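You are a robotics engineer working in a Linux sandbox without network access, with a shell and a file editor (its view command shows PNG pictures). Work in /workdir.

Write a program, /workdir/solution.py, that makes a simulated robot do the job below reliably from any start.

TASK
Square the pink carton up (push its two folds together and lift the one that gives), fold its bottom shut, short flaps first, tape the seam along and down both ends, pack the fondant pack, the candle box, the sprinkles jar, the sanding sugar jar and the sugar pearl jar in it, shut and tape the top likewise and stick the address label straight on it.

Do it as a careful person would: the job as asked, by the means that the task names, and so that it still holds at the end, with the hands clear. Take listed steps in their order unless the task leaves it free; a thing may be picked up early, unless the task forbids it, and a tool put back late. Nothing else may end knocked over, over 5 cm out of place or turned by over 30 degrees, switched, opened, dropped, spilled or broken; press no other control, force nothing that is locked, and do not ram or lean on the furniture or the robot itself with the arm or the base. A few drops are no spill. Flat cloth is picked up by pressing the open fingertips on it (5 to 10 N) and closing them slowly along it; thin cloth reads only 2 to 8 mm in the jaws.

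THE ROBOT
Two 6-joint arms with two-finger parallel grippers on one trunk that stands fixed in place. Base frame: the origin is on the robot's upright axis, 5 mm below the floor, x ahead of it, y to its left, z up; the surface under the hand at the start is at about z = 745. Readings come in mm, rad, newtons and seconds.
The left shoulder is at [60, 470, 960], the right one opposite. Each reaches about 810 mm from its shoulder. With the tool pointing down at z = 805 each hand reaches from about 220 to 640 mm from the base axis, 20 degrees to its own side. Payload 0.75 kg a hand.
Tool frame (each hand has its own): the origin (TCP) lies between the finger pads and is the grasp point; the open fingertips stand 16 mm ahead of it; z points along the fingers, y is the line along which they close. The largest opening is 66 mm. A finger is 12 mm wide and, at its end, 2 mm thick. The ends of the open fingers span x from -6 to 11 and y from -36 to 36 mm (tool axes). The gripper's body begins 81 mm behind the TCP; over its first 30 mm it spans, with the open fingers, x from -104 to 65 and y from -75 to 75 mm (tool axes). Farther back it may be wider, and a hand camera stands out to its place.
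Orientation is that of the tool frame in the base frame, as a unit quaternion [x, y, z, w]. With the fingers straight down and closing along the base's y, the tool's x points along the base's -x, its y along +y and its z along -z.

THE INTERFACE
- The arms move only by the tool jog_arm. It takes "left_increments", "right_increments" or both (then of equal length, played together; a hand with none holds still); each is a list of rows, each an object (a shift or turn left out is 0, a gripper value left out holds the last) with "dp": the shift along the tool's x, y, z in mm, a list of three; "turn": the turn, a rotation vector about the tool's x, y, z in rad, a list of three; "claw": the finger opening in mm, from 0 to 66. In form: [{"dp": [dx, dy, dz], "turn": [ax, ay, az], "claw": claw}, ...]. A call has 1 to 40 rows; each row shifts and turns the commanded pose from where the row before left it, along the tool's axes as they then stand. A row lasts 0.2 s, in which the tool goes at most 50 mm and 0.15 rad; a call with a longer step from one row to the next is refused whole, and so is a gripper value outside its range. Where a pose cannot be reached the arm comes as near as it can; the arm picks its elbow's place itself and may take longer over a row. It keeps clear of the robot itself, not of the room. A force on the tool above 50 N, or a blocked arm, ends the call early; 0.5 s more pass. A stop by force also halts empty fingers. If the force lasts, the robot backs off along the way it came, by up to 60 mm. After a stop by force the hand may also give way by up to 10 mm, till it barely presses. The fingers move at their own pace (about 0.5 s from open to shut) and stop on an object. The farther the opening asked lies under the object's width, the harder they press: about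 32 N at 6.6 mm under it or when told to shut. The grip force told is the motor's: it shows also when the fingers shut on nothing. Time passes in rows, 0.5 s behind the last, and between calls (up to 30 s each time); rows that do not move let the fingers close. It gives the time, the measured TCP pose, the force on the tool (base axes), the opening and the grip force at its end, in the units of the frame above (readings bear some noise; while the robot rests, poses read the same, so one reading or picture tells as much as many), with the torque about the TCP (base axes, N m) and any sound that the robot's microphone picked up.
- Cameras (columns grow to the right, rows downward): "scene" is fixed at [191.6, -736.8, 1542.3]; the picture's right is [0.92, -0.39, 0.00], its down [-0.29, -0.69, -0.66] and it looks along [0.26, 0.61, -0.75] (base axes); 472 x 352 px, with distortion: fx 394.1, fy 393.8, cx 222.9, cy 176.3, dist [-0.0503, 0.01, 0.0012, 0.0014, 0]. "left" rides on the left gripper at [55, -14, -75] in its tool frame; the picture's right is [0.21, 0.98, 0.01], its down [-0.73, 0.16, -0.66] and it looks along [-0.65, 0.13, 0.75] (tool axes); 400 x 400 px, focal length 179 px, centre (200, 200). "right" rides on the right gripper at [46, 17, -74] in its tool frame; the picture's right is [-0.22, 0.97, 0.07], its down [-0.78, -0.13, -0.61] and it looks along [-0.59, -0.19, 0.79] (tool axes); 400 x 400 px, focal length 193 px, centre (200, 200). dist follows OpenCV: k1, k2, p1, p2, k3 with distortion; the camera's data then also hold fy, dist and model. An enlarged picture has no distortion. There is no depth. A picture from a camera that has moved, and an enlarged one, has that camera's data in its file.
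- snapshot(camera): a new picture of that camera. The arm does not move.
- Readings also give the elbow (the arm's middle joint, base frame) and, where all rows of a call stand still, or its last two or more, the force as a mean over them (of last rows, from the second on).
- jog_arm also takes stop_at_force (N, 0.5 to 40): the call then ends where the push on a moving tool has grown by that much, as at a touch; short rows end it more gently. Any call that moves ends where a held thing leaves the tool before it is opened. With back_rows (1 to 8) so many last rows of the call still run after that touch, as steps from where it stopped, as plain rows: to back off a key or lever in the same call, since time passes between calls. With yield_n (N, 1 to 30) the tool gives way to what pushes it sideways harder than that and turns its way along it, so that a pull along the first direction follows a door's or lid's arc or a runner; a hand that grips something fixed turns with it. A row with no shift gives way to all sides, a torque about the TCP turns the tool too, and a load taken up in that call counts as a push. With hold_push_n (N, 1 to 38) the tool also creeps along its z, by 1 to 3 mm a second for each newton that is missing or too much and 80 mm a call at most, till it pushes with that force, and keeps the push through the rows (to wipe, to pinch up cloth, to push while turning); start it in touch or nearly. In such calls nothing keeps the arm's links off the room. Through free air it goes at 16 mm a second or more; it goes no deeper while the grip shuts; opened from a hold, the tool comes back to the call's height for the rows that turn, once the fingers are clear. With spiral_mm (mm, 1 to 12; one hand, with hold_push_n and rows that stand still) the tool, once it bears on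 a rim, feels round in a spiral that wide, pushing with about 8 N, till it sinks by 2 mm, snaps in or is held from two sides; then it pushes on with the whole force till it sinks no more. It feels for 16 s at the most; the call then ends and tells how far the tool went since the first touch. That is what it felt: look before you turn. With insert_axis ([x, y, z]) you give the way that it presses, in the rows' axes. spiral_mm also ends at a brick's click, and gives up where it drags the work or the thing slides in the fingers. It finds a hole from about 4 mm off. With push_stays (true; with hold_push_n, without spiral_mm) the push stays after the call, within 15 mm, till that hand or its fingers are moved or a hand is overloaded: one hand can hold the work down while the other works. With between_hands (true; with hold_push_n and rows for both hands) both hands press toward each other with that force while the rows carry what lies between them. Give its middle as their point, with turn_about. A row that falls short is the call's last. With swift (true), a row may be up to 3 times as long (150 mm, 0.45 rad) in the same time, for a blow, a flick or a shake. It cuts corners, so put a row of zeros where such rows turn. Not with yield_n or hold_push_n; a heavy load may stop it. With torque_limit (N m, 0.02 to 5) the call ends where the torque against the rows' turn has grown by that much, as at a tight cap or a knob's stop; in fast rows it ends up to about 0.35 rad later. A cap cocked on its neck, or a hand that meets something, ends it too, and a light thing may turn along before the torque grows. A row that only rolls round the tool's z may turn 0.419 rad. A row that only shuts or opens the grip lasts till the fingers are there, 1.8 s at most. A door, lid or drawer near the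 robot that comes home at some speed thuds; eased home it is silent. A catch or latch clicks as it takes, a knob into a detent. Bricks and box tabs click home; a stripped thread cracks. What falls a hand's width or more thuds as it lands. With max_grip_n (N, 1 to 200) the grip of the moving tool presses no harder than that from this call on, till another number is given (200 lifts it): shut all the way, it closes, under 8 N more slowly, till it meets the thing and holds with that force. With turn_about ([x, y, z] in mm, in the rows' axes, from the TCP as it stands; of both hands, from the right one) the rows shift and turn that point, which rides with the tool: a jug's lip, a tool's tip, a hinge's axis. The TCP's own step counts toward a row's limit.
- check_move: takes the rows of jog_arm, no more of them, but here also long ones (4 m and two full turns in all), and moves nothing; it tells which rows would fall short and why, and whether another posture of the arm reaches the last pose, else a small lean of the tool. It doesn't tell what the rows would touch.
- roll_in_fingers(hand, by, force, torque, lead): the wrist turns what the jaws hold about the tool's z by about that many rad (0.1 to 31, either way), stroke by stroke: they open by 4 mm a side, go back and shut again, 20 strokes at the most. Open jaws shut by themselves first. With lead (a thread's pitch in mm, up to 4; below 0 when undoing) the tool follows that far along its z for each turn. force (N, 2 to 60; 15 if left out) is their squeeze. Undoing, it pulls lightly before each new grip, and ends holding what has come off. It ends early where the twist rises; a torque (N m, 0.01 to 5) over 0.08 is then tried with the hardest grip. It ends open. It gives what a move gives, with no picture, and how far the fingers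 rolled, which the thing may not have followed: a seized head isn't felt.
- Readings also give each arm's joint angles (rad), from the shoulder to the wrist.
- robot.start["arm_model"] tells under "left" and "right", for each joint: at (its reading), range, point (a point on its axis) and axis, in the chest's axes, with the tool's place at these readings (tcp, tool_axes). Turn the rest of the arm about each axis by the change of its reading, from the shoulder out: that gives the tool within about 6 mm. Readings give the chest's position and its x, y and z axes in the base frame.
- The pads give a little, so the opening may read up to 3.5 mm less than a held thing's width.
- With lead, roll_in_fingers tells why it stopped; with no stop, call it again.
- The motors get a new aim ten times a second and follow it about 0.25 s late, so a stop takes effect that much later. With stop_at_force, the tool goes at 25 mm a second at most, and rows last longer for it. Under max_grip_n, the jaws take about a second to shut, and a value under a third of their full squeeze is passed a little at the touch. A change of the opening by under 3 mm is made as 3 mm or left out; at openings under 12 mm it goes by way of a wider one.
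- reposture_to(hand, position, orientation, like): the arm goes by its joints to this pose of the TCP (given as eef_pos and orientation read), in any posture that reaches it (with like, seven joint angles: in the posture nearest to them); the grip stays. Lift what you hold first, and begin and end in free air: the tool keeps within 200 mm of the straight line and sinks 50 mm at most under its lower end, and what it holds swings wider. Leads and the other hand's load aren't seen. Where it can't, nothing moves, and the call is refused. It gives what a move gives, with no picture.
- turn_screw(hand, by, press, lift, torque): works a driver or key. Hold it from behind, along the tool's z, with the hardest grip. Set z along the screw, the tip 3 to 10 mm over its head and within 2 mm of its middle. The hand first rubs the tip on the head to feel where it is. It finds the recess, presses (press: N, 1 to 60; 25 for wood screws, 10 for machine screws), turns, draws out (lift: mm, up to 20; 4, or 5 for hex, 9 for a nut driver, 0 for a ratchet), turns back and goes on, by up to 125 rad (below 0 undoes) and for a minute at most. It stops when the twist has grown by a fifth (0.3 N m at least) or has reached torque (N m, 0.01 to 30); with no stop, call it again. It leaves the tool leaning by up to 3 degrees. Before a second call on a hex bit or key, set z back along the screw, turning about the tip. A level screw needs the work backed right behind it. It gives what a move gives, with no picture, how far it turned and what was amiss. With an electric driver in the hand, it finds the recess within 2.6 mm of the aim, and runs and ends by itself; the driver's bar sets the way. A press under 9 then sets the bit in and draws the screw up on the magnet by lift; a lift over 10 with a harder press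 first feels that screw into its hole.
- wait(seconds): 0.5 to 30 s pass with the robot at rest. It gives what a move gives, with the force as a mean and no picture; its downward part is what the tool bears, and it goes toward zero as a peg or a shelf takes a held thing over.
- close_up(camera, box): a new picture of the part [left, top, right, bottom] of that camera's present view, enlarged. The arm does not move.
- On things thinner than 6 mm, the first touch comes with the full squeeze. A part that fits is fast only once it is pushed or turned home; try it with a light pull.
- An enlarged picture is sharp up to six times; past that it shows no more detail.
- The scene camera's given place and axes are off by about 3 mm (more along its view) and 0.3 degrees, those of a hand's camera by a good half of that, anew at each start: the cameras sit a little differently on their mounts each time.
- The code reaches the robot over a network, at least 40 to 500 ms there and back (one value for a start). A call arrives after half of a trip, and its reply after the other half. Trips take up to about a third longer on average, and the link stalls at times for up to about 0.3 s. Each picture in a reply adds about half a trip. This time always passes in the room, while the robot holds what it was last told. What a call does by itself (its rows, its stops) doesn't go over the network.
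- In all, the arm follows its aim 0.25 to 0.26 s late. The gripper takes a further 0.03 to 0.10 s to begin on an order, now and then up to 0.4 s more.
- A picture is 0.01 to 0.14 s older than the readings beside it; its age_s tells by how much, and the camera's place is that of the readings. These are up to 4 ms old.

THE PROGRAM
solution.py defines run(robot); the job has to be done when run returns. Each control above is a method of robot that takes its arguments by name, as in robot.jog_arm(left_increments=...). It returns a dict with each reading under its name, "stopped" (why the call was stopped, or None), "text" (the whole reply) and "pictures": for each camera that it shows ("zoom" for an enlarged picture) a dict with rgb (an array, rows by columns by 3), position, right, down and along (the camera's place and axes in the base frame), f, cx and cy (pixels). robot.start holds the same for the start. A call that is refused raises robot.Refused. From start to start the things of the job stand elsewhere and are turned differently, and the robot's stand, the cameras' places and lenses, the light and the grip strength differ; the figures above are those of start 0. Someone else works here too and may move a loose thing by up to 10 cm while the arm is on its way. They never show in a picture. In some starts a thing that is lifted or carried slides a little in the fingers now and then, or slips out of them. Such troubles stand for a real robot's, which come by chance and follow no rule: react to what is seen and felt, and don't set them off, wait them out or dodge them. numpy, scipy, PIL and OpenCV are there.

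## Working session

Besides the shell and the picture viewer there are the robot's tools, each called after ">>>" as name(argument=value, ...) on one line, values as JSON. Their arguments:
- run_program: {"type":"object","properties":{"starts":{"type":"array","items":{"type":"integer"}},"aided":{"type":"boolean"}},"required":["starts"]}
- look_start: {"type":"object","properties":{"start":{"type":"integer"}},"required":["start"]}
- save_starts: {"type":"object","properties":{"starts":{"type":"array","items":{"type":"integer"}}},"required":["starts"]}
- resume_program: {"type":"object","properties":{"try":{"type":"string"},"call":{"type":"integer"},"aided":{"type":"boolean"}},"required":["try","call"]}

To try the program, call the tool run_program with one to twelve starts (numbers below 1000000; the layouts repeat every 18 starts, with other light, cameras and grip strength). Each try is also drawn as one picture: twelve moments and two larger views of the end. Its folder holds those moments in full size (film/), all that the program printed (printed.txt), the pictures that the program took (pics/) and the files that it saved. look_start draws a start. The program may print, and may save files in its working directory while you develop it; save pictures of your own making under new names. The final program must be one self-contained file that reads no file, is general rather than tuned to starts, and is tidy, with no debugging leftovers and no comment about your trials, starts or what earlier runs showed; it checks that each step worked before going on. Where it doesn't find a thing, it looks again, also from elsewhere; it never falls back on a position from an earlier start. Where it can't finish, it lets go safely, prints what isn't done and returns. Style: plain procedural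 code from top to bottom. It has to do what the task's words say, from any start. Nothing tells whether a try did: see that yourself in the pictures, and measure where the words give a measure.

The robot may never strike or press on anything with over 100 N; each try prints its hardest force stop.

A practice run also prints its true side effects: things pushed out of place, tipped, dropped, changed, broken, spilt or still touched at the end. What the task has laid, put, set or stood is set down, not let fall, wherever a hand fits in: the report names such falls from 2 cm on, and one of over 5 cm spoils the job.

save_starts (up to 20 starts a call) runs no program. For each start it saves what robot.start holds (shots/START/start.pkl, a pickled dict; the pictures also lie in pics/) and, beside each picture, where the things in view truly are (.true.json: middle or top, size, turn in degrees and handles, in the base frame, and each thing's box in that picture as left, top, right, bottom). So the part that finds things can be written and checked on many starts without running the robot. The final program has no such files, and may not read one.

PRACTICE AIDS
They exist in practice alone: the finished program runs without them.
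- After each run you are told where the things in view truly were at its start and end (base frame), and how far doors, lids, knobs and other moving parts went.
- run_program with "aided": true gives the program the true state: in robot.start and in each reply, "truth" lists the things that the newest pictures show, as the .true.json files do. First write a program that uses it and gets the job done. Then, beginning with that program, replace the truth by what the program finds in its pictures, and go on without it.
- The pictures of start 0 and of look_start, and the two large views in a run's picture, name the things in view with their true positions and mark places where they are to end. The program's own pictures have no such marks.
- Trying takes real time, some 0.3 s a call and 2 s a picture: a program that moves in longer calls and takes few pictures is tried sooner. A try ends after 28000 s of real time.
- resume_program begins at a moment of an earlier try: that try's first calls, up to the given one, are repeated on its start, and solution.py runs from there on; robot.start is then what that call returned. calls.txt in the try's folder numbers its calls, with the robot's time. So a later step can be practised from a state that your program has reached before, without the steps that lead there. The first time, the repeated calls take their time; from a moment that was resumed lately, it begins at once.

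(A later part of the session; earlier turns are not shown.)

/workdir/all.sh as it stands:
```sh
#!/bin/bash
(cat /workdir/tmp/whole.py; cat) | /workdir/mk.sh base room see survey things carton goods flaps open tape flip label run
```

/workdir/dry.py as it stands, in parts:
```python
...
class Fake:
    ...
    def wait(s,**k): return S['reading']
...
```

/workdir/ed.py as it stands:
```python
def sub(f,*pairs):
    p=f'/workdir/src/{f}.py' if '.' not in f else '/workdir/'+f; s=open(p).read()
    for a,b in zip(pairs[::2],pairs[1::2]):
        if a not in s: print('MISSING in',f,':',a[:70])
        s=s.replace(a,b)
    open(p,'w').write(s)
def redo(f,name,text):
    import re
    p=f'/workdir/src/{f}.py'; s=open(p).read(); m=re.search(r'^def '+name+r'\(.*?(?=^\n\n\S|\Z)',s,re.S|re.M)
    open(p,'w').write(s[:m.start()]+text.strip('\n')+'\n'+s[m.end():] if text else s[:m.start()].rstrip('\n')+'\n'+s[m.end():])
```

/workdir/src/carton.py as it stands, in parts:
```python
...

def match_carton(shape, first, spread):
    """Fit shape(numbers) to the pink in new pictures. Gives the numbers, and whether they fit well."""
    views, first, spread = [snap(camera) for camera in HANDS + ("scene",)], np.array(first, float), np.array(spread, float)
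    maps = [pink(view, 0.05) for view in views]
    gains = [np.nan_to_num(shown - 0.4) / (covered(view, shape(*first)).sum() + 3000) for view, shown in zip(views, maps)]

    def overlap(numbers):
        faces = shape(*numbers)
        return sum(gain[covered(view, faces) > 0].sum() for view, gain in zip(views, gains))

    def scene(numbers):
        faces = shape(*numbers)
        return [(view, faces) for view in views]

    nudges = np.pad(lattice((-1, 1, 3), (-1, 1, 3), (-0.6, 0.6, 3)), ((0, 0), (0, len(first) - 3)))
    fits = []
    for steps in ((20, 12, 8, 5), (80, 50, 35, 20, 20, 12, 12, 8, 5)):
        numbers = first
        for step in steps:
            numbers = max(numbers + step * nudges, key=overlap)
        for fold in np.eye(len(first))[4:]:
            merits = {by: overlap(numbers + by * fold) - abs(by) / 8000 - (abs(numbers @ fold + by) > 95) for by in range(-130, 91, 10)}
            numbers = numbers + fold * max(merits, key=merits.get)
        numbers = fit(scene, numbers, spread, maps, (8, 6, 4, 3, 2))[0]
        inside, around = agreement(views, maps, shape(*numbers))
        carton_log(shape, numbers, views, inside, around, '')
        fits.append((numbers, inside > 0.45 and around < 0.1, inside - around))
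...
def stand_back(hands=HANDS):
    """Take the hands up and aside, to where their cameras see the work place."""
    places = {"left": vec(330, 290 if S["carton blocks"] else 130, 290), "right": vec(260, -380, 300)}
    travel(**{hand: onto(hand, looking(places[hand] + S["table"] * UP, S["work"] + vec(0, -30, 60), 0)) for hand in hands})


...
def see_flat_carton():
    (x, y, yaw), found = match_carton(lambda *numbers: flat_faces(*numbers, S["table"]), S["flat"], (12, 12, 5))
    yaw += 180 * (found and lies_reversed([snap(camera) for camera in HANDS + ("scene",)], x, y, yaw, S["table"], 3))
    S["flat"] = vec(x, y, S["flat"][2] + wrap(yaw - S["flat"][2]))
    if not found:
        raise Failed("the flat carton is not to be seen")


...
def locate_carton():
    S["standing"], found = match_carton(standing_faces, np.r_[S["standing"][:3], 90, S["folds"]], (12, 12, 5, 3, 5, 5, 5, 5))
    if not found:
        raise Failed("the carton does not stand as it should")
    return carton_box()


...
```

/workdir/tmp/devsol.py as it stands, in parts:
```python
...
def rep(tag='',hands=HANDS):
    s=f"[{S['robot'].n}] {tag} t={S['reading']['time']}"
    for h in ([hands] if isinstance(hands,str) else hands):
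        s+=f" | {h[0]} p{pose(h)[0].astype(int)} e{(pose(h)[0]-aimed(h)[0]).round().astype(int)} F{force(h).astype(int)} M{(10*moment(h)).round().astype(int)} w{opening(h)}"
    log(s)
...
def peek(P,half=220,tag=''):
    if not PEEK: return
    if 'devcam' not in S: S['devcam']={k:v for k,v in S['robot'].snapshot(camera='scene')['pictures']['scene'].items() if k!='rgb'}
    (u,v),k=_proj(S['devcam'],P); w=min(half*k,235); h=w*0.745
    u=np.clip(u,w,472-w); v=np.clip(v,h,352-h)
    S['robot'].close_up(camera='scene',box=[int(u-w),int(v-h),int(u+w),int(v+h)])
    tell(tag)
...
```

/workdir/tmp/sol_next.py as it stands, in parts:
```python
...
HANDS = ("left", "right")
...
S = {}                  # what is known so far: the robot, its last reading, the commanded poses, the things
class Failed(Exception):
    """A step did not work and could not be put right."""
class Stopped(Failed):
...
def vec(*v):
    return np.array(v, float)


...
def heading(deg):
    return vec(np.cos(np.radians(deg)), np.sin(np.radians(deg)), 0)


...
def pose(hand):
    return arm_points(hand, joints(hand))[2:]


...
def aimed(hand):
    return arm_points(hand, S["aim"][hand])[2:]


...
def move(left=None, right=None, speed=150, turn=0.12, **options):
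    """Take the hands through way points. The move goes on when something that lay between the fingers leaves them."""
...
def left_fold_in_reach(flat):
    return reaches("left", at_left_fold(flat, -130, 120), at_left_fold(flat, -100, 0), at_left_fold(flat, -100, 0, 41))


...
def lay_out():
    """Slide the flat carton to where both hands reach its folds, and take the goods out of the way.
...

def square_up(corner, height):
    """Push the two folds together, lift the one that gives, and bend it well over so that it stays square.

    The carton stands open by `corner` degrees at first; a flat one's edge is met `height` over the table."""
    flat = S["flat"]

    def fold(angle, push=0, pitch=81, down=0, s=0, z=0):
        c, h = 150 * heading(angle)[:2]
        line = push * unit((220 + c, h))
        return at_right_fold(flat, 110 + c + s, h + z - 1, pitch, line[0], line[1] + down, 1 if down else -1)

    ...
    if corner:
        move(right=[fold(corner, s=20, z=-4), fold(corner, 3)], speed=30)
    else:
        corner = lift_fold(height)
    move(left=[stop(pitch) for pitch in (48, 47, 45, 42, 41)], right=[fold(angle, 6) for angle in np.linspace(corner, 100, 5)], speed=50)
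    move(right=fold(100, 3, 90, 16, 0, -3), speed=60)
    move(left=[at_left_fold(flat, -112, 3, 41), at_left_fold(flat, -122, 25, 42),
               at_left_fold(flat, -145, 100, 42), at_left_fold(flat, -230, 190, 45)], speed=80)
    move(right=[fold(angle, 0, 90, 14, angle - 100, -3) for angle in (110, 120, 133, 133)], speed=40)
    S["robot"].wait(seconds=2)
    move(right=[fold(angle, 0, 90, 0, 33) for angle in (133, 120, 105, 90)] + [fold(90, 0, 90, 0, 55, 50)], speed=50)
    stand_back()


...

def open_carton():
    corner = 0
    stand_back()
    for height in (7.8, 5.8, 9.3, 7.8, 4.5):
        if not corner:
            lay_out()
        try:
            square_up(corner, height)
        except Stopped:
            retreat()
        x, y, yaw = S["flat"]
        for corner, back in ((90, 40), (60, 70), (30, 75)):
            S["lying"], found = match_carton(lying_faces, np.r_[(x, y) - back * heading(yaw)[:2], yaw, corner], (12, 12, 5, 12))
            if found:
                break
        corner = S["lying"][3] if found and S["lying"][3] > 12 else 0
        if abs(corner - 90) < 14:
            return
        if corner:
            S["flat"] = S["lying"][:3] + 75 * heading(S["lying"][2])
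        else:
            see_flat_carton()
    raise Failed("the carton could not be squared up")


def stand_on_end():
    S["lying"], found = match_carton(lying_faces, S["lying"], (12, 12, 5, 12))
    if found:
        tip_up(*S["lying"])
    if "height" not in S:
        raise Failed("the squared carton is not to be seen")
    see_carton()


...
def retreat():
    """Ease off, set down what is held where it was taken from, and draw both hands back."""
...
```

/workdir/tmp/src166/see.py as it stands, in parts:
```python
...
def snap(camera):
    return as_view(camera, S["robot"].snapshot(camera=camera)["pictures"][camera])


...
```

```bash
cd /workdir && cat tmp/whole.py; cat mk.sh; cat strip.py
```

```text
def s_survey(): survey(); gauge()
DSTEPS=[('survey',s_survey,1),('square',open_carton,3),('stood',stand_on_end,3),('bshut',shut_end,4),('btape',tape_end,1),
 ('flip',turn_over,1),('splay',open_top,3),('pack',pack,3),('tshut',shut_end,4),('ttape',tape_end,1),('label',stick_label,1)]
def steps(first=None,last=None):
    N=[s[0] for s in DSTEPS]; S.setdefault('held',None); S.setdefault('astray',set())
    for k,f,n in DSTEPS[N.index(first) if first else 0:N.index(last)+1 if last else None]: S['step']=k; attempt(f,n); mark(k)
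def tried(first=None,last=None):
    import traceback
    try: steps(first,last); log('END ok')
    except Exception as e:
        log('END',S['step'],repr(e)[:200],[(f.name,f.lineno) for f in traceback.extract_tb(e.__traceback__)][3:8]); peek(vec(400,-165,800),330)
#!/bin/bash
# usage: mk.sh parts... < experiment
cd /workdir; cat > tmp/exp.py; (for p in "$@"; do cat src/$p.py; done; cat src/dev.py tmp/exp.py; cat <<'F'

_run=run
def run(robot):
    import traceback
    try: _run(robot)
    except Exception as e:
        log('EXC',repr(e)[:300],[(f.name,f.lineno) for f in traceback.extract_tb(e.__traceback__)][1:],traceback.extract_tb(e.__traceback__)[1].line[:80])
F
) > solution.py; python3 -m py_compile solution.py
"""Build the tidy solution.py from src/."""
import ast, re, sys, builtins
PARTS = "base room see survey things carton goods flaps open tape flip label run".split()
DEBUG = {"log", "rep", "peek", "mark", "tips", "rp", "seen_log", "carton_log", "inside_log", "tell", "zoom"}
text = "".join(open(f"/workdir/src/{p}.py").read() for p in PARTS)

def is_debug(n):
    if not (isinstance(n, ast.Expr) and isinstance(n.value, ast.Call)): return False
    f = n.value.func
    return (isinstance(f, ast.Name) and f.id in DEBUG) or (isinstance(f, ast.Attribute) and isinstance(f.value, ast.Name) and f.value.id == "_LOG")

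tree = ast.parse(text); lines = text.split("\n"); cuts = []
for node in ast.walk(tree):
    for field in ("body", "orelse", "finalbody"):
        body = getattr(node, field, None)
        if isinstance(body, list):
            for i, n in enumerate(body):
                if is_debug(n):
                    assert n.lineno == n.end_lineno
                    cuts.append((n.lineno - 1, n.col_offset, n.end_col_offset, "pass" if i == 0 and all(map(is_debug, body)) else "\0"))
for row, a, b, new in sorted(cuts, reverse=True):
    lines[row] = lines[row][:a] + new + lines[row][b:]
out = []
for l in lines:
    if "\0" in l:
        l = l.replace("; \0", "").replace("\0; ", "").replace("\0", "")
        if not l.strip(): continue
    if l.rstrip().endswith("#dev"): continue
    out.append(l)
text = "\n".join(out)
for old, new in (("except S[\"robot\"].Refused as e:", "except S[\"robot\"].Refused:"),
                 ("        except Failed as why:\n            retreat()", "        except Failed:\n            retreat()"),
                 ("        except Exception as why:\n            if \"work\"", "        except Exception:\n            if \"work\"")):
    assert text.count(old) == 1, old
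    text = text.replace(old, new)
open(sys.argv[1] if len(sys.argv) > 1 else "/workdir/solution.py", "w").write(text)

# unused and undefined names
tree = ast.parse(text)
top = {n.name for n in tree.body if isinstance(n, (ast.FunctionDef, ast.ClassDef))}
for n in tree.body:
    if isinstance(n, (ast.Import, ast.ImportFrom)): top |= {(a.asname or a.name) for a in n.names}
    if isinstance(n, ast.Assign): top |= {x.id for t in n.targets for x in ast.walk(t) if isinstance(x, ast.Name)}
used = {n.id for n in ast.walk(tree) if isinstance(n, ast.Name) and isinstance(n.ctx, ast.Load)}
print("unused globals", top - used - {"run"})
for f in tree.body:
    if isinstance(f, ast.FunctionDef):
        st = {n.id for n in ast.walk(f) if isinstance(n, ast.Name) and not isinstance(n.ctx, ast.Load)} | {n.arg for n in ast.walk(f) if isinstance(n, ast.arg)} \
            | {n.name for n in ast.walk(f) if isinstance(n, (ast.FunctionDef, ast.ExceptHandler)) and n is not f and n.name}
        ld = {n.id for n in ast.walk(f) if isinstance(n, ast.Name) and isinstance(n.ctx, ast.Load)}
        if st - ld - {"_"}: print("unused in", f.name, st - ld - {"_"})
        if ld - st - top - set(dir(builtins)): print("UNDEFINED in", f.name, ld - st - top - set(dir(builtins)))
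keys = re.findall(r'S(?:\[|\.get\(|\.pop\(|\.setdefault\()["\']([^"\']+)', text)
print("S keys used once", [k for k in set(keys) if len(re.findall(r'["\']%s["\']|\b%s=' % (k, k), text)) < 2])
print(len(text.split("\n")), "lines; longest", max(map(len, text.split("\n"))), "; over 140:", sum(len(l) > 140 for l in text.split("\n")))
```

```bash
cd /workdir && cat > tmp/e.py <<'E'
from ed import *
sub('open',
'''def square_up(corner, height):
    """Push the two folds together, lift the one that gives, and bend it well over so that it stays square.
''','''def square_up(corner, height, most):
    """Push the two folds together, lift the one that gives, and bend it over to `most` degrees so that it stays square.
''',
'''    move(right=[fold(angle, 0, 90, 14, angle - 100, -3) for angle in (110, 120, 133, 133)], speed=40)
    rep('135'); peek(vec(*flat[:2], 800), 240)
''','''    move(right=[fold(angle, 0, 90, 14, min(angle - 100, 33), -3) for angle in (110, 120, most, most)], speed=40)
    rep('135'); peek(vec(*flat[:2], 800), 240)
    short = (pose("right")[0] - aimed("right")[0])[2]
    if short > 9:
        move(right=[fold(most, 0, 90, 14, 20, 5 - min(1.3 * short, 20))] * 2, speed=40)
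        rep('135'); peek(vec(*flat[:2], 800), 240)
''',
'''for angle in (133, 120, 105, 90)]''','''for angle in (most, 120, 105, 90)]''',
'''    corner = 0
    stand_back()
    for height in (7.8, 5.8, 9.3, 7.8, 4.5):
''','''    corner, most = 0, 133
    stand_back()
    for height in (7.8, 5.8, 9.3, 7.8, 4.5):
''',
'''square_up(corner, height)
''','''square_up(corner, height, most)
''',
'''        if abs(corner - 90) < 14:
            return
        if corner:
            S["flat"] = S["lying"][:3] + 75 * heading(S["lying"][2])
''','''        if 90 - min(most - 126, 14) < corner < 104:
            return
        if corner:
            S["flat"], most = S["lying"][:3] + 75 * heading(S["lying"][2]), min(most + 4, 145)
''')
E
PYTHONPATH=. python3 tmp/e.py; echo "PEEK=True
def run(robot): dev_begin(robot); tried(None,'stood')" | ./all.sh
```

```text
(no output)
```

>>> run_program(starts=[174,192,156], aided=true)

```text
start 174: the program ran to its end; ended at 611 s after 406 calls; force stops 0; side effects: none; picture: runs/187_start174/film.png
truly, at the start (base frame, mm): fondant pack middle [287.0, 55.0, 759.0], turned -98.0 degrees; pink carton inside top [417.0, -257.0, 821.0], turned 12.0 degrees; candle box middle [417.0, 138.0, 754.0], turned 78.0 degrees; sprinkles jar middle [345.0, 232.0, 776.0], turned -41.0 degrees; sanding sugar jar middle [465.0, 9.0, 776.0], turned -91.0 degrees; sugar pearl jar middle [488.0, 251.0, 776.0], turned 85.0 degrees; address label middle [573.0, 36.0, 817.0], turned -93.0 degrees; pink carton left wall middle [373.0, -221.0, 750.0], turned to 2.0 degrees (shut 90.0, open 0.0); pink carton left bottom flap middle [391.0, -304.0, 750.0], turned to 0.0 degrees (shut 90.0, open 0.0); pink carton left top flap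 middle [356.0, -138.0, 750.0], turned to 0.0 degrees (shut 90.0, open 0.0); pink carton front bottom flap middle [426.0, -301.0, 744.0], turned to 0.0 degrees (shut 90.0, open 0.0); pink carton front top flap middle [389.0, -127.0, 744.0], turned to 0.0 degrees (shut 90.0, open 0.0); pink carton back wall middle [554.0, -183.0, 753.0], turned to 178.0 degrees (shut 90.0, open 0.0); pink carton back bottom flap middle [572.0, -270.0, 753.0], turned to 0.0 degrees (shut 90.0, open 0.0); pink carton back top flap middle [536.0, -96.0, 753.0], turned to 0.0 degrees (shut 90.0, open 0.0); label feeder middle [599.0, 35.0, 780.0], turned -93.0 degrees
truly, at the end (base frame, mm): pink carton middle [325.0, -244.0, 869.0], turned -85.0 degrees; fondant pack middle [287.0, 55.0, 759.0], turned -98.0 degrees; pink carton inside top [401.0, -237.0, 913.0], turned -85.0 degrees; candle box middle [417.0, 138.0, 754.0], turned 78.0 degrees; sprinkles jar middle [345.0, 232.0, 776.0], turned -41.0 degrees; sanding sugar jar middle [344.0, 148.0, 776.0], turned -166.0 degrees; sugar pearl jar middle [488.0, 251.0, 776.0], turned 85.0 degrees; address label middle [573.0, 36.0, 817.0], turned -93.0 degrees; pink carton front bottom flap middle [325.0, -244.0, 957.0], turned to 0.3 degrees (shut 90.0, open 0.0); pink carton right bottom flap middle [411.0, -357.0, 954.0], turned to 0.2 degrees (shut 90.0, open 0.0); pink carton back bottom flap middle [479.0, -248.0, 957.0], turned to -1.0 degrees (shut 90.0, open 0.0); pink carton left bottom flap middle [392.0, -135.0, 954.0], turned to 0.3 degrees (shut 90.0, open 0.0); pink carton right wall middle [411.0, -357.0, 869.0], turned to 83.3 degrees (shut 90.0, open 0.0); pink carton back wall middle [479.0, -248.0, 869.0], turned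 to 96.7 degrees (shut 90.0, open 0.0); pink carton left wall middle [392.0, -134.0, 869.0], turned to 83.3 degrees (shut 90.0, open 0.0); pink carton front top flap middle [326.0, -244.0, 780.0], turned to 1.4 degrees (shut 90.0, open 0.0)
truly, parts that move: pink carton left wall turns from 90 (shut) to 0 (open) degrees: 2 at the start, 2 to 104.9 on the way, 83.3 at the end; pink carton left bottom flap turns from 90 (shut) to 0 (open) degrees: 0 at the start, 0 to 0.4 on the way, 0.3 at the end; pink carton left top flap turns from 90 (shut) to 0 (open) degrees: 0 at the start, -1 to 0 on the way, -0.8 at the end; pink carton front bottom flap turns from 90 (shut) to 0 (open) degrees: 0 at the start, -0.1 to 0.3 on the way, 0.3 at the end; pink carton front top flap turns from 90 (shut) to 0 (open) degrees: 0 at the start, 0 to 1.4 on the way, 1.4 at the end; pink carton back wall turns from 90 (shut) to 0 (open) degrees: 178 at the start, 45 to 178 on the way, 96.7 at the end; pink carton back bottom flap turns from 90 (shut) to 0 (open) degrees: 0 at the start, -3 to 2.2 on the way, -1 at the end; pink carton back top flap turns from 90 (shut) to 0 (open) degrees: 0 at the start, 0 to 2.2 on the way, 1.4 at the end

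start 192: the program ran to its end; ended at 291 s after 216 calls; force stops 0; side effects: none; picture: runs/187_start192/film.png
truly, at the start (base frame, mm): pink carton middle [407.0, -214.0, 744.0], turned 12.0 degrees; fondant pack middle [287.0, 55.0, 759.0], turned -98.0 degrees; pink carton inside top [417.0, -257.0, 821.0], turned 12.0 degrees; candle box middle [417.0, 138.0, 754.0], turned 78.0 degrees; sprinkles jar middle [345.0, 232.0, 776.0], turned -41.0 degrees; sanding sugar jar middle [465.0, 9.0, 776.0], turned -91.0 degrees; sugar pearl jar middle [488.0, 251.0, 776.0], turned 85.0 degrees; address label middle [573.0, 36.0, 817.0], turned -93.0 degrees; pink carton left top flap middle [356.0, -138.0, 750.0], turned to 0.0 degrees (shut 90.0, open 0.0); pink carton left wall middle [373.0, -221.0, 750.0], turned to 2.0 degrees (shut 90.0, open 0.0); pink carton front top flap middle [389.0, -127.0, 744.0], turned to 0.0 degrees (shut 90.0, open 0.0); label feeder middle [599.0, 35.0, 780.0], turned -93.0 degrees; pink carton left bottom flap middle [391.0, -304.0, 750.0], turned to 0.0 degrees (shut 90.0, open 0.0); pink carton back top flap middle [536.0, -96.0, 753.0], turned to 0.0 degrees (shut 90.0, open 0.0); pink carton front bottom flap middle [426.0, -301.0, 744.0], turned to 0.0 degrees (shut 90.0, open 0.0); pink carton back wall middle [554.0, -183.0, 753.0], turned to 178.0 degrees (shut 90.0, open 0.0)
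truly, at the end (base frame, mm): pink carton middle [323.0, -253.0, 869.0], turned -81.0 degrees; fondant pack middle [533.0, 170.0, 759.0], turned -60.0 degrees; pink carton inside top [399.0, -240.0, 913.0], turned -81.0 degrees; candle box middle [417.0, 138.0, 754.0], turned 78.0 degrees; sprinkles jar middle [345.0, 232.0, 776.0], turned -41.0 degrees; sanding sugar jar middle [345.0, 150.0, 776.0], turned -168.0 degrees; sugar pearl jar middle [488.0, 251.0, 776.0], turned 85.0 degrees; address label middle [573.0, 36.0, 817.0], turned -93.0 degrees; pink carton front bottom flap middle [323.0, -253.0, 957.0], turned to 0.1 degrees (shut 90.0, open 0.0); pink carton right bottom flap middle [417.0, -355.0, 954.0], turned to 0.0 degrees (shut 90.0, open 0.0); pink carton back bottom flap middle [476.0, -236.0, 957.0], turned to -1.3 degrees (shut 90.0, open 0.0); pink carton left bottom flap middle [381.0, -134.0, 954.0], turned to 0.3 degrees (shut 90.0, open 0.0); pink carton right wall middle [417.0, -355.0, 869.0], turned to 86.7 degrees (shut 90.0, open 0.0); pink carton back wall middle [476.0, -236.0, 869.0], turned to 93.3 degrees (shut 90.0, open 0.0); pink carton left wall middle [381.0, -134.0, 869.0], turned to 86.7 degrees (shut 90.0, open 0.0); pink carton front top flap middle [324.0, -252.0, 780.0], turned to 1.5 degrees (shut 90.0, open 0.0)
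truly, parts that move: pink carton left top flap turns from 90 (shut) to 0 (open) degrees: 0 at the start, 0 to 0 on the way, 0 at the end; pink carton left wall turns from 90 (shut) to 0 (open) degrees: 2 at the start, 2 to 135 on the way, 86.7 at the end; pink carton front top flap turns from 90 (shut) to 0 (open) degrees: 0 at the start, 0 to 1.5 on the way, 1.5 at the end; pink carton left bottom flap turns from 90 (shut) to 0 (open) degrees: 0 at the start, 0 to 0.3 on the way, 0.3 at the end; pink carton back top flap turns from 90 (shut) to 0 (open) degrees: 0 at the start, 0 to 2.4 on the way, 1.4 at the end; pink carton front bottom flap turns from 90 (shut) to 0 (open) degrees: 0 at the start, 0 to 0.3 on the way, 0.1 at the end; pink carton back wall turns from 90 (shut) to 0 (open) degrees: 178 at the start, 45 to 178 on the way, 93.3 at the end; pink carton back bottom flap turns from 90 (shut) to 0 (open) degrees: 0 at the start, -2.1 to 1.5 on the way, -1.3 at the end

start 156: the program ran to its end; ended at 261 s after 185 calls; force stops 0; side effects: none; picture: runs/187_start156/film.png
truly, at the start (base frame, mm): fondant pack middle [287.0, 55.0, 759.0], turned -98.0 degrees; pink carton inside top [417.0, -257.0, 821.0], turned 12.0 degrees; candle box middle [417.0, 138.0, 754.0], turned 78.0 degrees; sprinkles jar middle [345.0, 232.0, 776.0], turned -41.0 degrees; sanding sugar jar middle [465.0, 9.0, 776.0], turned -91.0 degrees; sugar pearl jar middle [488.0, 251.0, 776.0], turned 85.0 degrees; address label middle [573.0, 36.0, 817.0], turned -93.0 degrees; pink carton left top flap middle [356.0, -138.0, 750.0], turned to 0.0 degrees (shut 90.0, open 0.0); pink carton left wall middle [373.0, -221.0, 750.0], turned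 to 2.0 degrees (shut 90.0, open 0.0); pink carton front top flap middle [389.0, -127.0, 744.0], turned to 0.0 degrees (shut 90.0, open 0.0); pink carton left bottom flap middle [391.0, -304.0, 750.0], turned to 0.0 degrees (shut 90.0, open 0.0); pink carton front bottom flap middle [426.0, -301.0, 744.0], turned to 0.0 degrees (shut 90.0, open 0.0); pink carton back top flap middle [536.0, -96.0, 753.0], turned to 0.0 degrees (shut 90.0, open 0.0); pink carton back wall middle [554.0, -183.0, 753.0], turned to 178.0 degrees (shut 90.0, open 0.0)
truly, at the end (base frame, mm): pink carton middle [324.0, -251.0, 869.0], turned -83.0 degrees; fondant pack middle [533.0, 166.0, 759.0], turned -59.0 degrees; pink carton inside top [400.0, -242.0, 913.0], turned -83.0 degrees; candle box middle [417.0, 138.0, 754.0], turned 78.0 degrees; sprinkles jar middle [345.0, 232.0, 776.0], turned -41.0 degrees; sanding sugar jar middle [338.0, 150.0, 776.0], turned -137.0 degrees; sugar pearl jar middle [488.0, 251.0, 776.0], turned 85.0 degrees; address label middle [573.0, 36.0, 817.0], turned -93.0 degrees; pink carton front bottom flap middle [325.0, -251.0, 957.0], turned to 0.7 degrees (shut 90.0, open 0.0); pink carton right bottom flap middle [415.0, -356.0, 954.0], turned to -0.0 degrees (shut 90.0, open 0.0); pink carton back bottom flap middle [477.0, -239.0, 957.0], turned to 0.1 degrees (shut 90.0, open 0.0); pink carton left bottom flap middle [387.0, -134.0, 954.0], turned to 0.0 degrees (shut 90.0, open 0.0); pink carton right wall middle [415.0, -356.0, 869.0], turned to 87.2 degrees (shut 90.0, open 0.0); pink carton back wall middle [477.0, -239.0, 869.0], turned to 92.8 degrees (shut 90.0, open 0.0); pink carton left wall middle [387.0, -134.0, 869.0], turned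 to 87.2 degrees (shut 90.0, open 0.0); pink carton front top flap middle [325.0, -251.0, 780.0], turned to 0.7 degrees (shut 90.0, open 0.0)
truly, parts that move: pink carton left top flap turns from 90 (shut) to 0 (open) degrees: 0 at the start, 0 to 0 on the way, 0 at the end; pink carton left wall turns from 90 (shut) to 0 (open) degrees: 2 at the start, 2 to 135 on the way, 87.2 at the end; pink carton front top flap turns from 90 (shut) to 0 (open) degrees: 0 at the start, 0 to 0.7 on the way, 0.7 at the end; pink carton left bottom flap turns from 90 (shut) to 0 (open) degrees: 0 at the start, 0 to 0 on the way, 0 at the end; pink carton front bottom flap turns from 90 (shut) to 0 (open) degrees: 0 at the start, 0 to 0.8 on the way, 0.7 at the end; pink carton back top flap turns from 90 (shut) to 0 (open) degrees: 0 at the start, 0 to 2.1 on the way, 1.5 at the end; pink carton back wall turns from 90 (shut) to 0 (open) degrees: 178 at the start, 45 to 178 on the way, 92.8 at the end; pink carton back bottom flap turns from 90 (shut) to 0 (open) degrees: 0 at the start, -0.1 to 2.3 on the way, 0.1 at the end
```

```bash
cd /workdir && for s in 174 192 156; do echo == $s; grep -nE "\] 135 |\] 100 |TRUE|^push|RETRY|END|carton \[.{22,}\] err" runs/187_start$s/log.txt | cut -c1-200; done
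```

```text
== 174
50:push 5 359
51:[208]  TRUE bbf=0 lbf=0 rbf=-0 btf=0 rtf=-0 bw=178 lw=2 rw=2 carton:[ 381 -195  746] y-93 t1
52:[209] 100 t=313.3 | l p[365 -87 750] e[-26 -15  -3] F[ 2 -5  2] M[ 0  1 -1] w0.0 | r p[ 374 -233  906] e[-7 14 -4] F[-6 -5  0] M[1 0 1] w65.8
53:[210]  TRUE bbf=0 fbf=0 lbf=0 btf=0 ftf=0 ltf=0 bw=178 lw=2 carton:[ 373 -210  744] y-89 t0
54:[213] 135 t=322.2 | l p[398  47 940] e[-1  2 -3] F[ 9 -7 -3] M[-1 -2  0] w0.0 | r p[ 377 -204  845] e[ -7  -4 -18] F[-4 -4  0] M[0 1 1] w65.8
55:[214]  TRUE bbf=0 fbf=0 lbf=0 btf=0 ftf=0 ltf=0 bw=178 lw=2 carton:[ 373 -210  744] y-89 t0
56:[220] carton [ 340. -276. -122.   84.] err [-37.  -68.  -32.7] 2 in 0.65 out 0.36 
57:[220] carton [ 294. -356.  -91.   99.] err [ -83.  -147.7   -1.7] 2 in 0.74 out 0.17 
58:[223] carton [ 355. -268.  -89.   66.] err [-21.9 -59.6  -0.1] 2 in 0.75 out 0.20 
59:[223] carton [ 401. -319. -177.   54.] err [  24.3 -110.2  -88.4] 2 in 0.79 out 0.17 
60:[226] carton [ 373. -207.  -91.   25.] err [-3.5  1.7 -1.9] 2 in 0.85 out 0.06 
61:[230] 100 t=350.2 | l p[352 -96 750] e[-23 -12  -3] F[ 1 -3  3] M[0 0 1] w0.0 | r p[ 367 -245  907] e[-5 14 -3] F[-6 -4  0] M[1 0 0] w65.8
62:[231]  TRUE bbf=0 fbf=0 lbf=0 btf=0 ftf=0 ltf=0 bw=178 lw=2 carton:[ 372 -218  744] y-88 t0
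63:[234] 135 t=359.2 | l p[377  38 938] e[ 1  4 -4] F[ 8 -7 -2] M[-1 -1  0] w0.0 | r p[ 367 -211  838] e[ -5  -5 -18] F[-6 -4  0] M[-1  0  1] w65.8
64:[235]  TRUE bbf=0 fbf=0 lbf=0 btf=0 ftf=0 ltf=0 bw=178 lw=2 carton:[ 372 -218  744] y-88 t0
66:[242] carton [ 329. -284. -118.   87.] err [-46.6 -67.1 -30.4] 2 in 0.65 out 0.35 
67:[242] carton [ 324. -363.  -89.  100.] err [ -51.1 -145.9   -1.4] 2 in 0.71 out 0.15 
68:[245] carton [ 354. -273.  -88.   66.] err [-21.3 -55.6  -0.1] 2 in 0.75 out 0.20 
69:[245] carton [ 401. -324. -176.   54.] err [  25.2 -106.7  -88.4] 2 in 0.79 out 0.19 
70:[248] carton [ 372. -215.  -90.   27.] err [-3.5  1.7 -1.8] 2 in 0.85 out 0.06 
71:[252] 100 t=388.4 | l p[ 350 -104  750] e[-21 -11  -3] F[ 4 -5  0] M[ 1  1 -2] w0.0 | r p[ 368 -255  907] e[-4 13 -2] F[-6 -4  0] M[1 0 0] w65.8
72:[253]  TRUE bbf=0 fbf=0 lbf=0 btf=0 ftf=0 ltf=0 bw=178 lw=2 carton:[ 371 -225  744] y-87 t0
73:[256] 135 t=397.7 | l p[372  29 939] e[ 2  4 -4] F[ 8 -7 -2] M[-1 -1  0] w0.0 | r p[ 366 -214  832] e[ -5  -6 -16] F[-5 -5  1] M[0 1 1] w65.8
74:[257]  TRUE bbf=0 fbf=0 lbf=0 btf=0 ftf=0 ltf=0 bw=178 lw=2 carton:[ 371 -225  744] y-87 t0
75:[263] carton [ 325. -294. -117.   87.] err [-49.  -70.4 -30. ] 2 in 0.65 out 0.34 
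76:[263] carton [ 314. -365.  -94.   97.] err [ -60.  -141.6   -6.9] 2 in 0.70 out 0.15 
77:[266] carton [ 358. -275.  -87.   65.] err [-16.  -51.1  -0.1] 2 in 0.75 out 0.22 
78:[266] carton [ 400. -326. -175.   53.] err [  26.  -102.6  -88.1] 2 in 0.77 out 0.21 
79:[269] carton [ 367. -222.  -89.   30.] err [-7.1  1.8 -1.8] 2 in 0.84 out 0.06 
80:[273] 100 t=426.2 | l p[ 344 -109  751] e[-20 -10  -2] F[ 4 -6 -1] M[ 0  1 -1] w0.0 | r p[ 364 -263  910] e[-4 11  1] F[-6 -4  0] M[0 2 1] w65.8
81:[274]  TRUE bbf=0 fbf=0 lbf=0 btf=0 ftf=0 ltf=0 bw=178 lw=2 carton:[ 370 -230  744] y-87 t0
82:[277] 135 t=435.8 | l p[362  22 941] e[ 0  3 -2] F[ 6 -8 -3] M[-1 -1  1] w0.0 | r p[ 362 -214  827] e[ -4  -6 -13] F[-6 -5  1] M[0 1 1] w65.8
83:[278]  TRUE bbf=0 fbf=0 lbf=0 btf=0 ftf=0 ltf=0 bw=178 lw=2 carton:[ 370 -230  744] y-87 t0
84:[284] carton [ 344. -306.  -60.   87.] err [-30.2 -76.8  27.1] 2 in 0.69 out 0.36 
85:[284] carton [ 316. -371.  -94.   98.] err [ -58.4 -141.8   -7.2] 2 in 0.71 out 0.15 
86:[287] carton [ 372. -290.  -89.   69.] err [ -1.8 -60.7  -2. ] 2 in 0.75 out 0.26 
87:[287] carton [ 401. -330. -175.   53.] err [  27.1 -101.5  -88. ] 2 in 0.76 out 0.21 
88:[290] carton [ 371. -228.  -88.   32.] err [-3.4  1.1 -1.5] 2 in 0.83 out 0.12 
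89:[290] carton [ 371. -228.  -88.   32.] err [-3.4  1.1 -1.5] 2 in 0.83 out 0.12 
99:push 18 367
100:[333]  TRUE bbf=0 lbf=0 rbf=-0 ltf=0 rtf=-0 bw=178 lw=2 rw=2 carton:[ 383 -190  779] y-87 t19
104:[343] carton [ 372. -290.  -55.   90.] err [-21.1 -74.3  31.3] 2 in 0.64 out 0.38 
105:[343] carton [ 402. -360.  -86.  101.] err [   9.  -144.3    0.2] 2 in 0.70 out 0.19 
106:[346] carton [ 395. -266.  -86.   65.] err [  1.9 -50.6   0.3] 2 in 0.72 out 0.28 
107:[346] carton [ 417. -316. -176.   66.] err [  24.  -100.3  -90. ] 2 in 0.72 out 0.22 
108:[349] carton [ 392. -209.  -87.    4.] err [-0.7  6.1 -0.6] 2 in 0.90 out 0.00 
110:RETRY open_carton Failed('the carton could not be squared up') 
111:[356]  TRUE bbf=0 fbf=0 lbf=0 btf=0 rtf=0 bw=178 lw=2 rw=2 carton:[ 389 -216  744] y-86 t0
118:push 10 361
119:[381]  TRUE bbf=0 lbf=0 rbf=0 ltf=-1 rtf=0 bw=154 lw=26 rw=26 carton:[ 391 -210  744] y-86 t0
120:[382] 100 t=563.6 | l p[377 -93 750] e[-6 -1 -3] F[1 5 0] M[-13  -1   4] w0.0 | r p[ 396 -271  913] e[ 1 -4  3] F[ -8 -14  11] M[-5  3 -1] w66.0
121:[383]  TRUE bbf=0 lbf=0 rbf=0 btf=0 ltf=-1 bw=81 lw=99 rw=99 carton:[ 392 -215  745] y-86 t1
122:[386] 135 t=572.5 | l p[373  28 940] e[-1  2 -3] F[ 7 -8 -1] M[ 0 -1  1] w0.0 | r p[ 388 -196  869] e[-4 24  5] F[ 1  9 15] M[ 8 -1  0] w66.0
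123:[387]  TRUE bbf=0 fbf=0 rbf=0 btf=0 ftf=1 rtf=0 bw=45 rw=135 carton:[ 393 -215  744] y-86 t0
124:[393] carton [ 396. -215.  -86.   87.] err [-0.9 -0.5  0.4] 88 in 0.86 out 0.01 
125:[393] carton [ 396. -215.  -86.   87.] err [-0.9 -0.5  0.4] 88 in 0.86 out 0.01 
127:[396] carton [ 396. -215.  -86.   87.] err [-0.9 -0.5  0.5] 88 in 0.87 out 0.01 
129:[400]  TRUE bbf=2 fbf=0 lbf=0 rbf=0 btf=2 bw=95 lw=85 rw=85 carton:[ 329 -241  876] y-85 t92
131:[406] carton [ 405. -244.  -85.   84.    1.   -1.    1.   -1.] err [-0.9  0.8  0. ] 83 in 0.87 out 0.01 
132:[406]  TRUE bbf=-1 fbf=0 lbf=0 rbf=0 ftf=1 bw=97 lw=83 rw=83 carton:[ 325 -244  869] y-85 t90
134:END ok
== 192
46:push 10 361
47:[189]  TRUE bbf=0 lbf=0 rbf=0 btf=0 ltf=0 rtf=-0 bw=154 lw=26 carton:[ 365 -206  744] y-81 t0
48:[190] 100 t=247.7 | l p[342 -92 749] e[-8 -2 -3] F[-1  8  5] M[-16  -3   4] w0.0 | r p[ 379 -266  914] e[ 4 -3  5] F[ -9 -14  14] M[-5 -1 -2] w66.0
49:[191]  TRUE bbf=0 lbf=0 rbf=0 btf=0 ltf=0 bw=82 lw=98 rw=98 carton:[ 365 -211  744] y-81 t0
50:[194] 135 t=255.7 | l p[331  30 939] e[-1  3 -3] F[ 4 -5 -4] M[-1 -1  1] w0.0 | r p[ 366 -188  875] e[-3 29 12] F[ 0 11 22] M[-4  1  0] w63.2
51:[195]  TRUE bbf=0 fbf=0 rbf=0 btf=0 rtf=-0 bw=48 lw=132 rw=132 carton:[ 366 -212  744] y-81 t0
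52:[196] 135 t=257.1 | l p[331  30 939] e[-1  3 -3] F[ 5 -6 -3] M[-1 -1  0] w0.0 | r p[ 365 -186  869] e[-2 19 13] F[-9 -5 27] M[24  1  7] w63.2
53:[197]  TRUE bbf=0 fbf=0 rbf=0 btf=0 rtf=-0 bw=45 lw=135 rw=135 carton:[ 365 -216  744] y-81 t0
54:[203] carton [ 373. -252.  -80.   89.] err [-0.2 -1.5  1.1] 89 in 0.86 out 0.01 
56:[206] carton [ 373. -253.  -80.   89.] err [-0.3 -1.8  1. ] 89 in 0.86 out 0.01 
58:[210]  TRUE bbf=2 fbf=0 lbf=0 rbf=0 btf=2 bw=92 lw=88 rw=88 carton:[ 329 -250  877] y-80 t93
60:[216] carton [ 404. -241.  -81.   87.    3.   -1.   -2.   -1.] err [-0.6  1.5 -0.4] 87 in 0.88 out 0.01 
61:[216]  TRUE bbf=-1 fbf=0 lbf=0 rbf=0 ftf=2 bw=93 lw=87 rw=87 carton:[ 323 -253  869] y-81 t90
63:END ok
== 156
45:push 10 360
46:[159]  TRUE bbf=-0 fbf=0 lbf=0 rbf=-0 btf=0 ltf=0 bw=154 lw=26 carton:[ 367 -200  744] y-82 t0
47:[160] 100 t=219.8 | l p[353 -84 749] e[-5 -1 -3] F[0 4 4] M[-16  -2   4] w0.0 | r p[ 382 -259  914] e[ 3 -2  5] F[ -9 -15  12] M[-5  1 -1] w66.0
48:[161]  TRUE bbf=-0 fbf=0 lbf=0 rbf=-0 btf=0 ltf=0 bw=81 lw=99 carton:[ 368 -205  745] y-82 t0
49:[164] 135 t=227.5 | l p[342  37 941] e[ 0  3 -2] F[ 6 -7 -3] M[-1 -1  0] w0.0 | r p[ 374 -218  870] e[ 0 -7  8] F[-14 -16  28] M[9 2 4] w64.4
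50:[165]  TRUE bbf=-0 fbf=1 rbf=-0 btf=0 rtf=0 bw=45 lw=135 rw=135 carton:[ 371 -251  744] y-83 t0
51:[171] carton [ 378. -245.  -83.   89.] err [-0.9 -0.7  0.1] 89 in 0.86 out 0.02 
53:[174] carton [ 378. -245.  -83.   89.] err [-0.8 -0.8  0.1] 89 in 0.84 out 0.01 
55:[178]  TRUE bbf=2 fbf=1 lbf=0 rbf=0 btf=2 bw=92 lw=88 rw=88 carton:[ 329 -250  876] y-83 t92
58:[185] carton [ 407. -241.  -83.   88.    2.   -1.   -1.   -1.] err [-0.9  0.9 -0.3] 87 in 0.90 out 0.01 
59:[185]  TRUE bbf=0 fbf=1 lbf=0 rbf=-0 ftf=1 bw=93 lw=87 rw=87 carton:[ 324 -251  869] y-83 t90
61:END ok
```

```bash
cd /workdir && grep -n "match_carton" src/*.py; cat > tmp/e.py <<'E'
from ed import *
sub('open',
'''def square_up(corner, height, most):
    """Push the two folds together, lift the one that gives, and bend it over to `most` degrees so that it stays square.
''','''def square_up(corner, height):
    """Push the two folds together, lift the one that gives, and bend it well over so that it stays square.
''',
'min(angle - 100, 33), -3) for angle in (110, 120, most, most)]','angle - 100, -3) for angle in (110, 120, 133, 133)]',
'fold(most, 0, 90, 14, 20,','fold(133, 0, 90, 14, 20,',
'(most, 120, 105, 90)','(133, 120, 105, 90)',
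'S["robot"].wait(seconds=2)\n    move(right=[fold(angle','S["robot"].wait(seconds=4)\n    move(right=[fold(angle')
redo('open','open_carton','''
def open_carton():
    corner = 0
    stand_back()
    for height, least in zip((7.8, 5.8, 9.3, 7.8, 4.5), (84, 83, 82, 80, 76)):
        if not corner:
            lay_out()
        try:
            square_up(corner, height)
        except Stopped:
            retreat()
        x, y, yaw = S["flat"]
        guesses = [np.r_[(x, y) - back * heading(yaw)[:2], yaw, angle] for angle, back in ((90, 40), (60, 70), (30, 75), (2, 75))]
        S["lying"], found = match_carton(lying_faces, (12, 12, 5, 12), *guesses)
        corner = S["lying"][3] if found and S["lying"][3] > 12 else 0
        if least < corner < 104:
            return
        if corner:
            S["flat"] = S["lying"][:3] + 75 * heading(S["lying"][2])
        else:
            see_flat_carton()
    raise Failed("the carton could not be squared up")
''')
sub('open','match_carton(lying_faces, S["lying"], (12, 12, 5, 12))','match_carton(lying_faces, (12, 12, 5, 12), S["lying"])')
sub('carton',
'''def match_carton(shape, first, spread):
    """Fit shape(numbers) to the pink in new pictures. Gives the numbers, and whether they fit well."""
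    views, first, spread = [snap(camera) for camera in HANDS + ("scene",)], np.array(first, float), np.array(spread, float)
''','''def match_carton(shape, spread, first, *others):
    """Fit shape(numbers) to the pink in new pictures, from a first guess or else from others.

    Gives the numbers, and whether they fit well."""
    views, spread = [snap(camera) for camera in HANDS + ("scene",)], np.array(spread, float)
''',
'''    for steps in ((20, 12, 8, 5), (80, 50, 35, 20, 20, 12, 12, 8, 5)):
        numbers = first
''','''    for numbers, steps in product((first,) + others, ((20, 12, 8, 5), (80, 50, 35, 20, 20, 12, 12, 8, 5))):
''',
'S["flat"], (12, 12, 5))','(12, 12, 5), S["flat"])',
'match_carton(standing_faces, np.r_[S["standing"][:3], 90, S["folds"]], (12, 12, 5, 3, 5, 5, 5, 5))','match_carton(standing_faces, (12, 12, 5, 3, 5, 5, 5, 5), np.r_[S["standing"][:3], 90, S["folds"]])')
sub('base','import re\n','import re\nfrom itertools import product\n')
E
PYTHONPATH=. python3 tmp/e.py; grep -n "match_carton\|product\|S\[\"flat\"\] =\|flat=" src/*.py; cat src/flip.py; grep -n "def fit" -A45 src/see.py
```

```text
src/carton.py:32:def match_carton(shape, first, spread):
src/carton.py:82:    (x, y, yaw), found = match_carton(lambda *numbers: flat_faces(*numbers, S["table"]), S["flat"], (12, 12, 5))
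src/carton.py:96:    S["standing"], found = match_carton(standing_faces, np.r_[S["standing"][:3], 90, S["folds"]], (12, 12, 5, 3, 5, 5, 5, 5))
src/open.py:238:            S["lying"], found = match_carton(lying_faces, np.r_[(x, y) - back * heading(yaw)[:2], yaw, corner], (12, 12, 5, 12))
src/open.py:252:    S["lying"], found = match_carton(lying_faces, S["lying"], (12, 12, 5, 12))
src/base.py:2:from itertools import product
src/carton.py:32:def match_carton(shape, spread, first, *others):
src/carton.py:50:    for numbers, steps in product((first,) + others, ((20, 12, 8, 5), (80, 50, 35, 20, 20, 12, 12, 8, 5))):
src/carton.py:83:    (x, y, yaw), found = match_carton(lambda *numbers: flat_faces(*numbers, S["table"]), (12, 12, 5), S["flat"])
src/carton.py:85:    S["flat"] = vec(x, y, S["flat"][2] + wrap(yaw - S["flat"][2]))
src/carton.py:97:    S["standing"], found = match_carton(standing_faces, (12, 12, 5, 3, 5, 5, 5, 5), np.r_[S["standing"][:3], 90, S["folds"]])
src/open.py:163:            S["flat"] = path[-1]
src/open.py:238:        S["lying"], found = match_carton(lying_faces, (12, 12, 5, 12), *guesses)
src/open.py:243:            S["flat"] = S["lying"][:3] + 75 * heading(S["lying"][2])
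src/open.py:250:    S["lying"], found = match_carton(lying_faces, (12, 12, 5, 12), S["lying"])
src/things.py:230:        views, S["flat"] = calibrate(look_round(higher))


def turn_over():
    """Clamp the carton between the fingertips of both hands, lift it, turn it end over end and set it down."""
    C, seam, _ = see_carton()
    choose_work_place(103)

    def clamp(hand, turned, height, tilt, gap=0, press=10):
        place, yaw = (C, bearing(seam)) if tilt > 0 else (S["work"], S["yaw"])
        a, m = heading(yaw), heading(yaw + 90)
        inward = -SIDE[hand] * m
        if hand == "left":
            R = spin(m, turned - 20) @ aim(slant(inward, 45 * tilt), x=-a) @ spin(UP, turned / 15)
        else:
            R = spin(m, turned - 36) @ aim(inward, x=UP) @ spin(vec(0, 1, 0), -pitch * tilt)
        middle = vec(*place[:2], S["table"] + height)
        return way(middle - (78 + gap) * inward - TIP * R[:, 2], R, 0 if hand == "left" else 66, press * inward)

    steps = [(0, 106, 1, 40, 0), (0, 106, 1, 0, 0), (0, 106, 1), *[(turned, 200, 0) for turned in range(0, 181, 30)],
             (180, 110, -1), (180, 66, -1)]
    for pitch in (13, 19, 25, 31):
        ways = {hand: [clamp(hand, *step) for step in steps] for hand in HANDS}
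        if min(gaps(hand_points(w["p"], w["R"], 66), obstacles()).min() for w in ways["right"][:3]) > 6:
            break
    travel(**{hand: [onto(hand, clamp(hand, 0, 190, 1, 70, 0), *ways[hand]), ways[hand][0]] for hand in HANDS})
    for stage in (slice(1, 4), slice(4, 10), slice(10, 12)):        # up, over and down
        move(**{hand: ways[hand][stage] for hand in HANDS}, speed=80, turn=0.1); rep(); peek(C, 280)
    move(**{hand: [clamp(hand, 180, 70, -1, 0, 0), clamp(hand, 180, 90, -1, 40, 0), raised(clamp(hand, 165, 90, -1, 50, 0), 120)]
            for hand in HANDS})
    stand_back()
    S.update(height=103, standing=np.r_[S["work"][:2], S["yaw"]], folds=np.zeros(4))
    see_carton()
    if S["standing"][4:].max() > 45:
        raise Failed("the carton's open end is not up")
145:def fit(scene, x, spread, maps, reaches):
146-    """Adjust the numbers x till the outlines of scene(x), a list of views and faces, lie on those in the maps.
147-
148-    `spread` tells how far each number may be off at first. Gives the numbers, and how far they may still be off."""
149-    first, spread = np.array(x, float), np.array(spread, float)
150-    change = np.zeros(len(first))
151-    for reach in reaches:
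152-        edges = [outline(view, faces, shown, reach) for (view, faces), shown in zip(scene(first + spread * change), maps)]
153-
154-        def misses(trial):
155-            return [((project(view, rims(faces).reshape(-1, 3)[found]) - at) * normal).sum(1)
156-                    for (view, faces), (found, at, normal) in zip(scene(first + spread * trial), edges)]
157-
158-        miss, step = np.concatenate(misses(change)), np.zeros(len(first))
159-        J = np.column_stack([(np.concatenate(misses(change + nudge)) - miss) / 1e-3 for nudge in 1e-3 * np.eye(len(first))])
160-        for scale in reach * vec(1, 0.5, 0.3, 0.25, 0.25):
161-            weight = 1 / (scale ** 2 + (miss + J @ step) ** 2) / 3
162-            certainty = J.T @ (weight[:, None] * J) + np.eye(len(first))
163-            step = -np.linalg.solve(certainty, J.T @ (weight * miss) + change)
164-        change += step
165-    return first + spread * change, spread * np.sqrt(np.diag(np.linalg.inv(certainty)))
```

```bash
cd /workdir && cat > tmp/e.py <<'E'
from ed import *
redo('open','open_carton','''
def see_lying_carton():
    """Gives how many degrees the carton stands open, or 0 if it is still flat."""
    x, y, yaw = S["flat"]
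    guesses = [np.r_[(x, y) - back * heading(yaw)[:2], yaw, corner] for corner, back in ((90, 40), (60, 70), (30, 75), (2, 75))]
    S["lying"], found = match_carton(lying_faces, (12, 12, 5, 12), *guesses)
    if found and S["lying"][3] > 12:
        S["flat"] = S["lying"][:3] + 75 * heading(S["lying"][2])
        return S["lying"][3]
    see_flat_carton()
    return 0


def open_carton():
    stand_back()
    corner = see_lying_carton() if "lying" in S else 0
    for height, least in zip((7.8, 5.8, 9.3, 7.8, 4.5), (LEAST, 82, 80, 78, 76)):
        if not corner:
            lay_out()
        try:
            square_up(corner, height)
        except Stopped:
            retreat()
        corner = see_lying_carton()
        if (least if left_fold_in_reach(S["flat"]) else 74) < corner < 104:
            return
    raise Failed("the carton could not be squared up")
''')
E
PYTHONPATH=. python3 tmp/e.py; echo "PEEK=True; LEAST=99
def run(robot): dev_begin(robot); tried(None,'stood')" | ./all.sh
```

```text
(no output)
```

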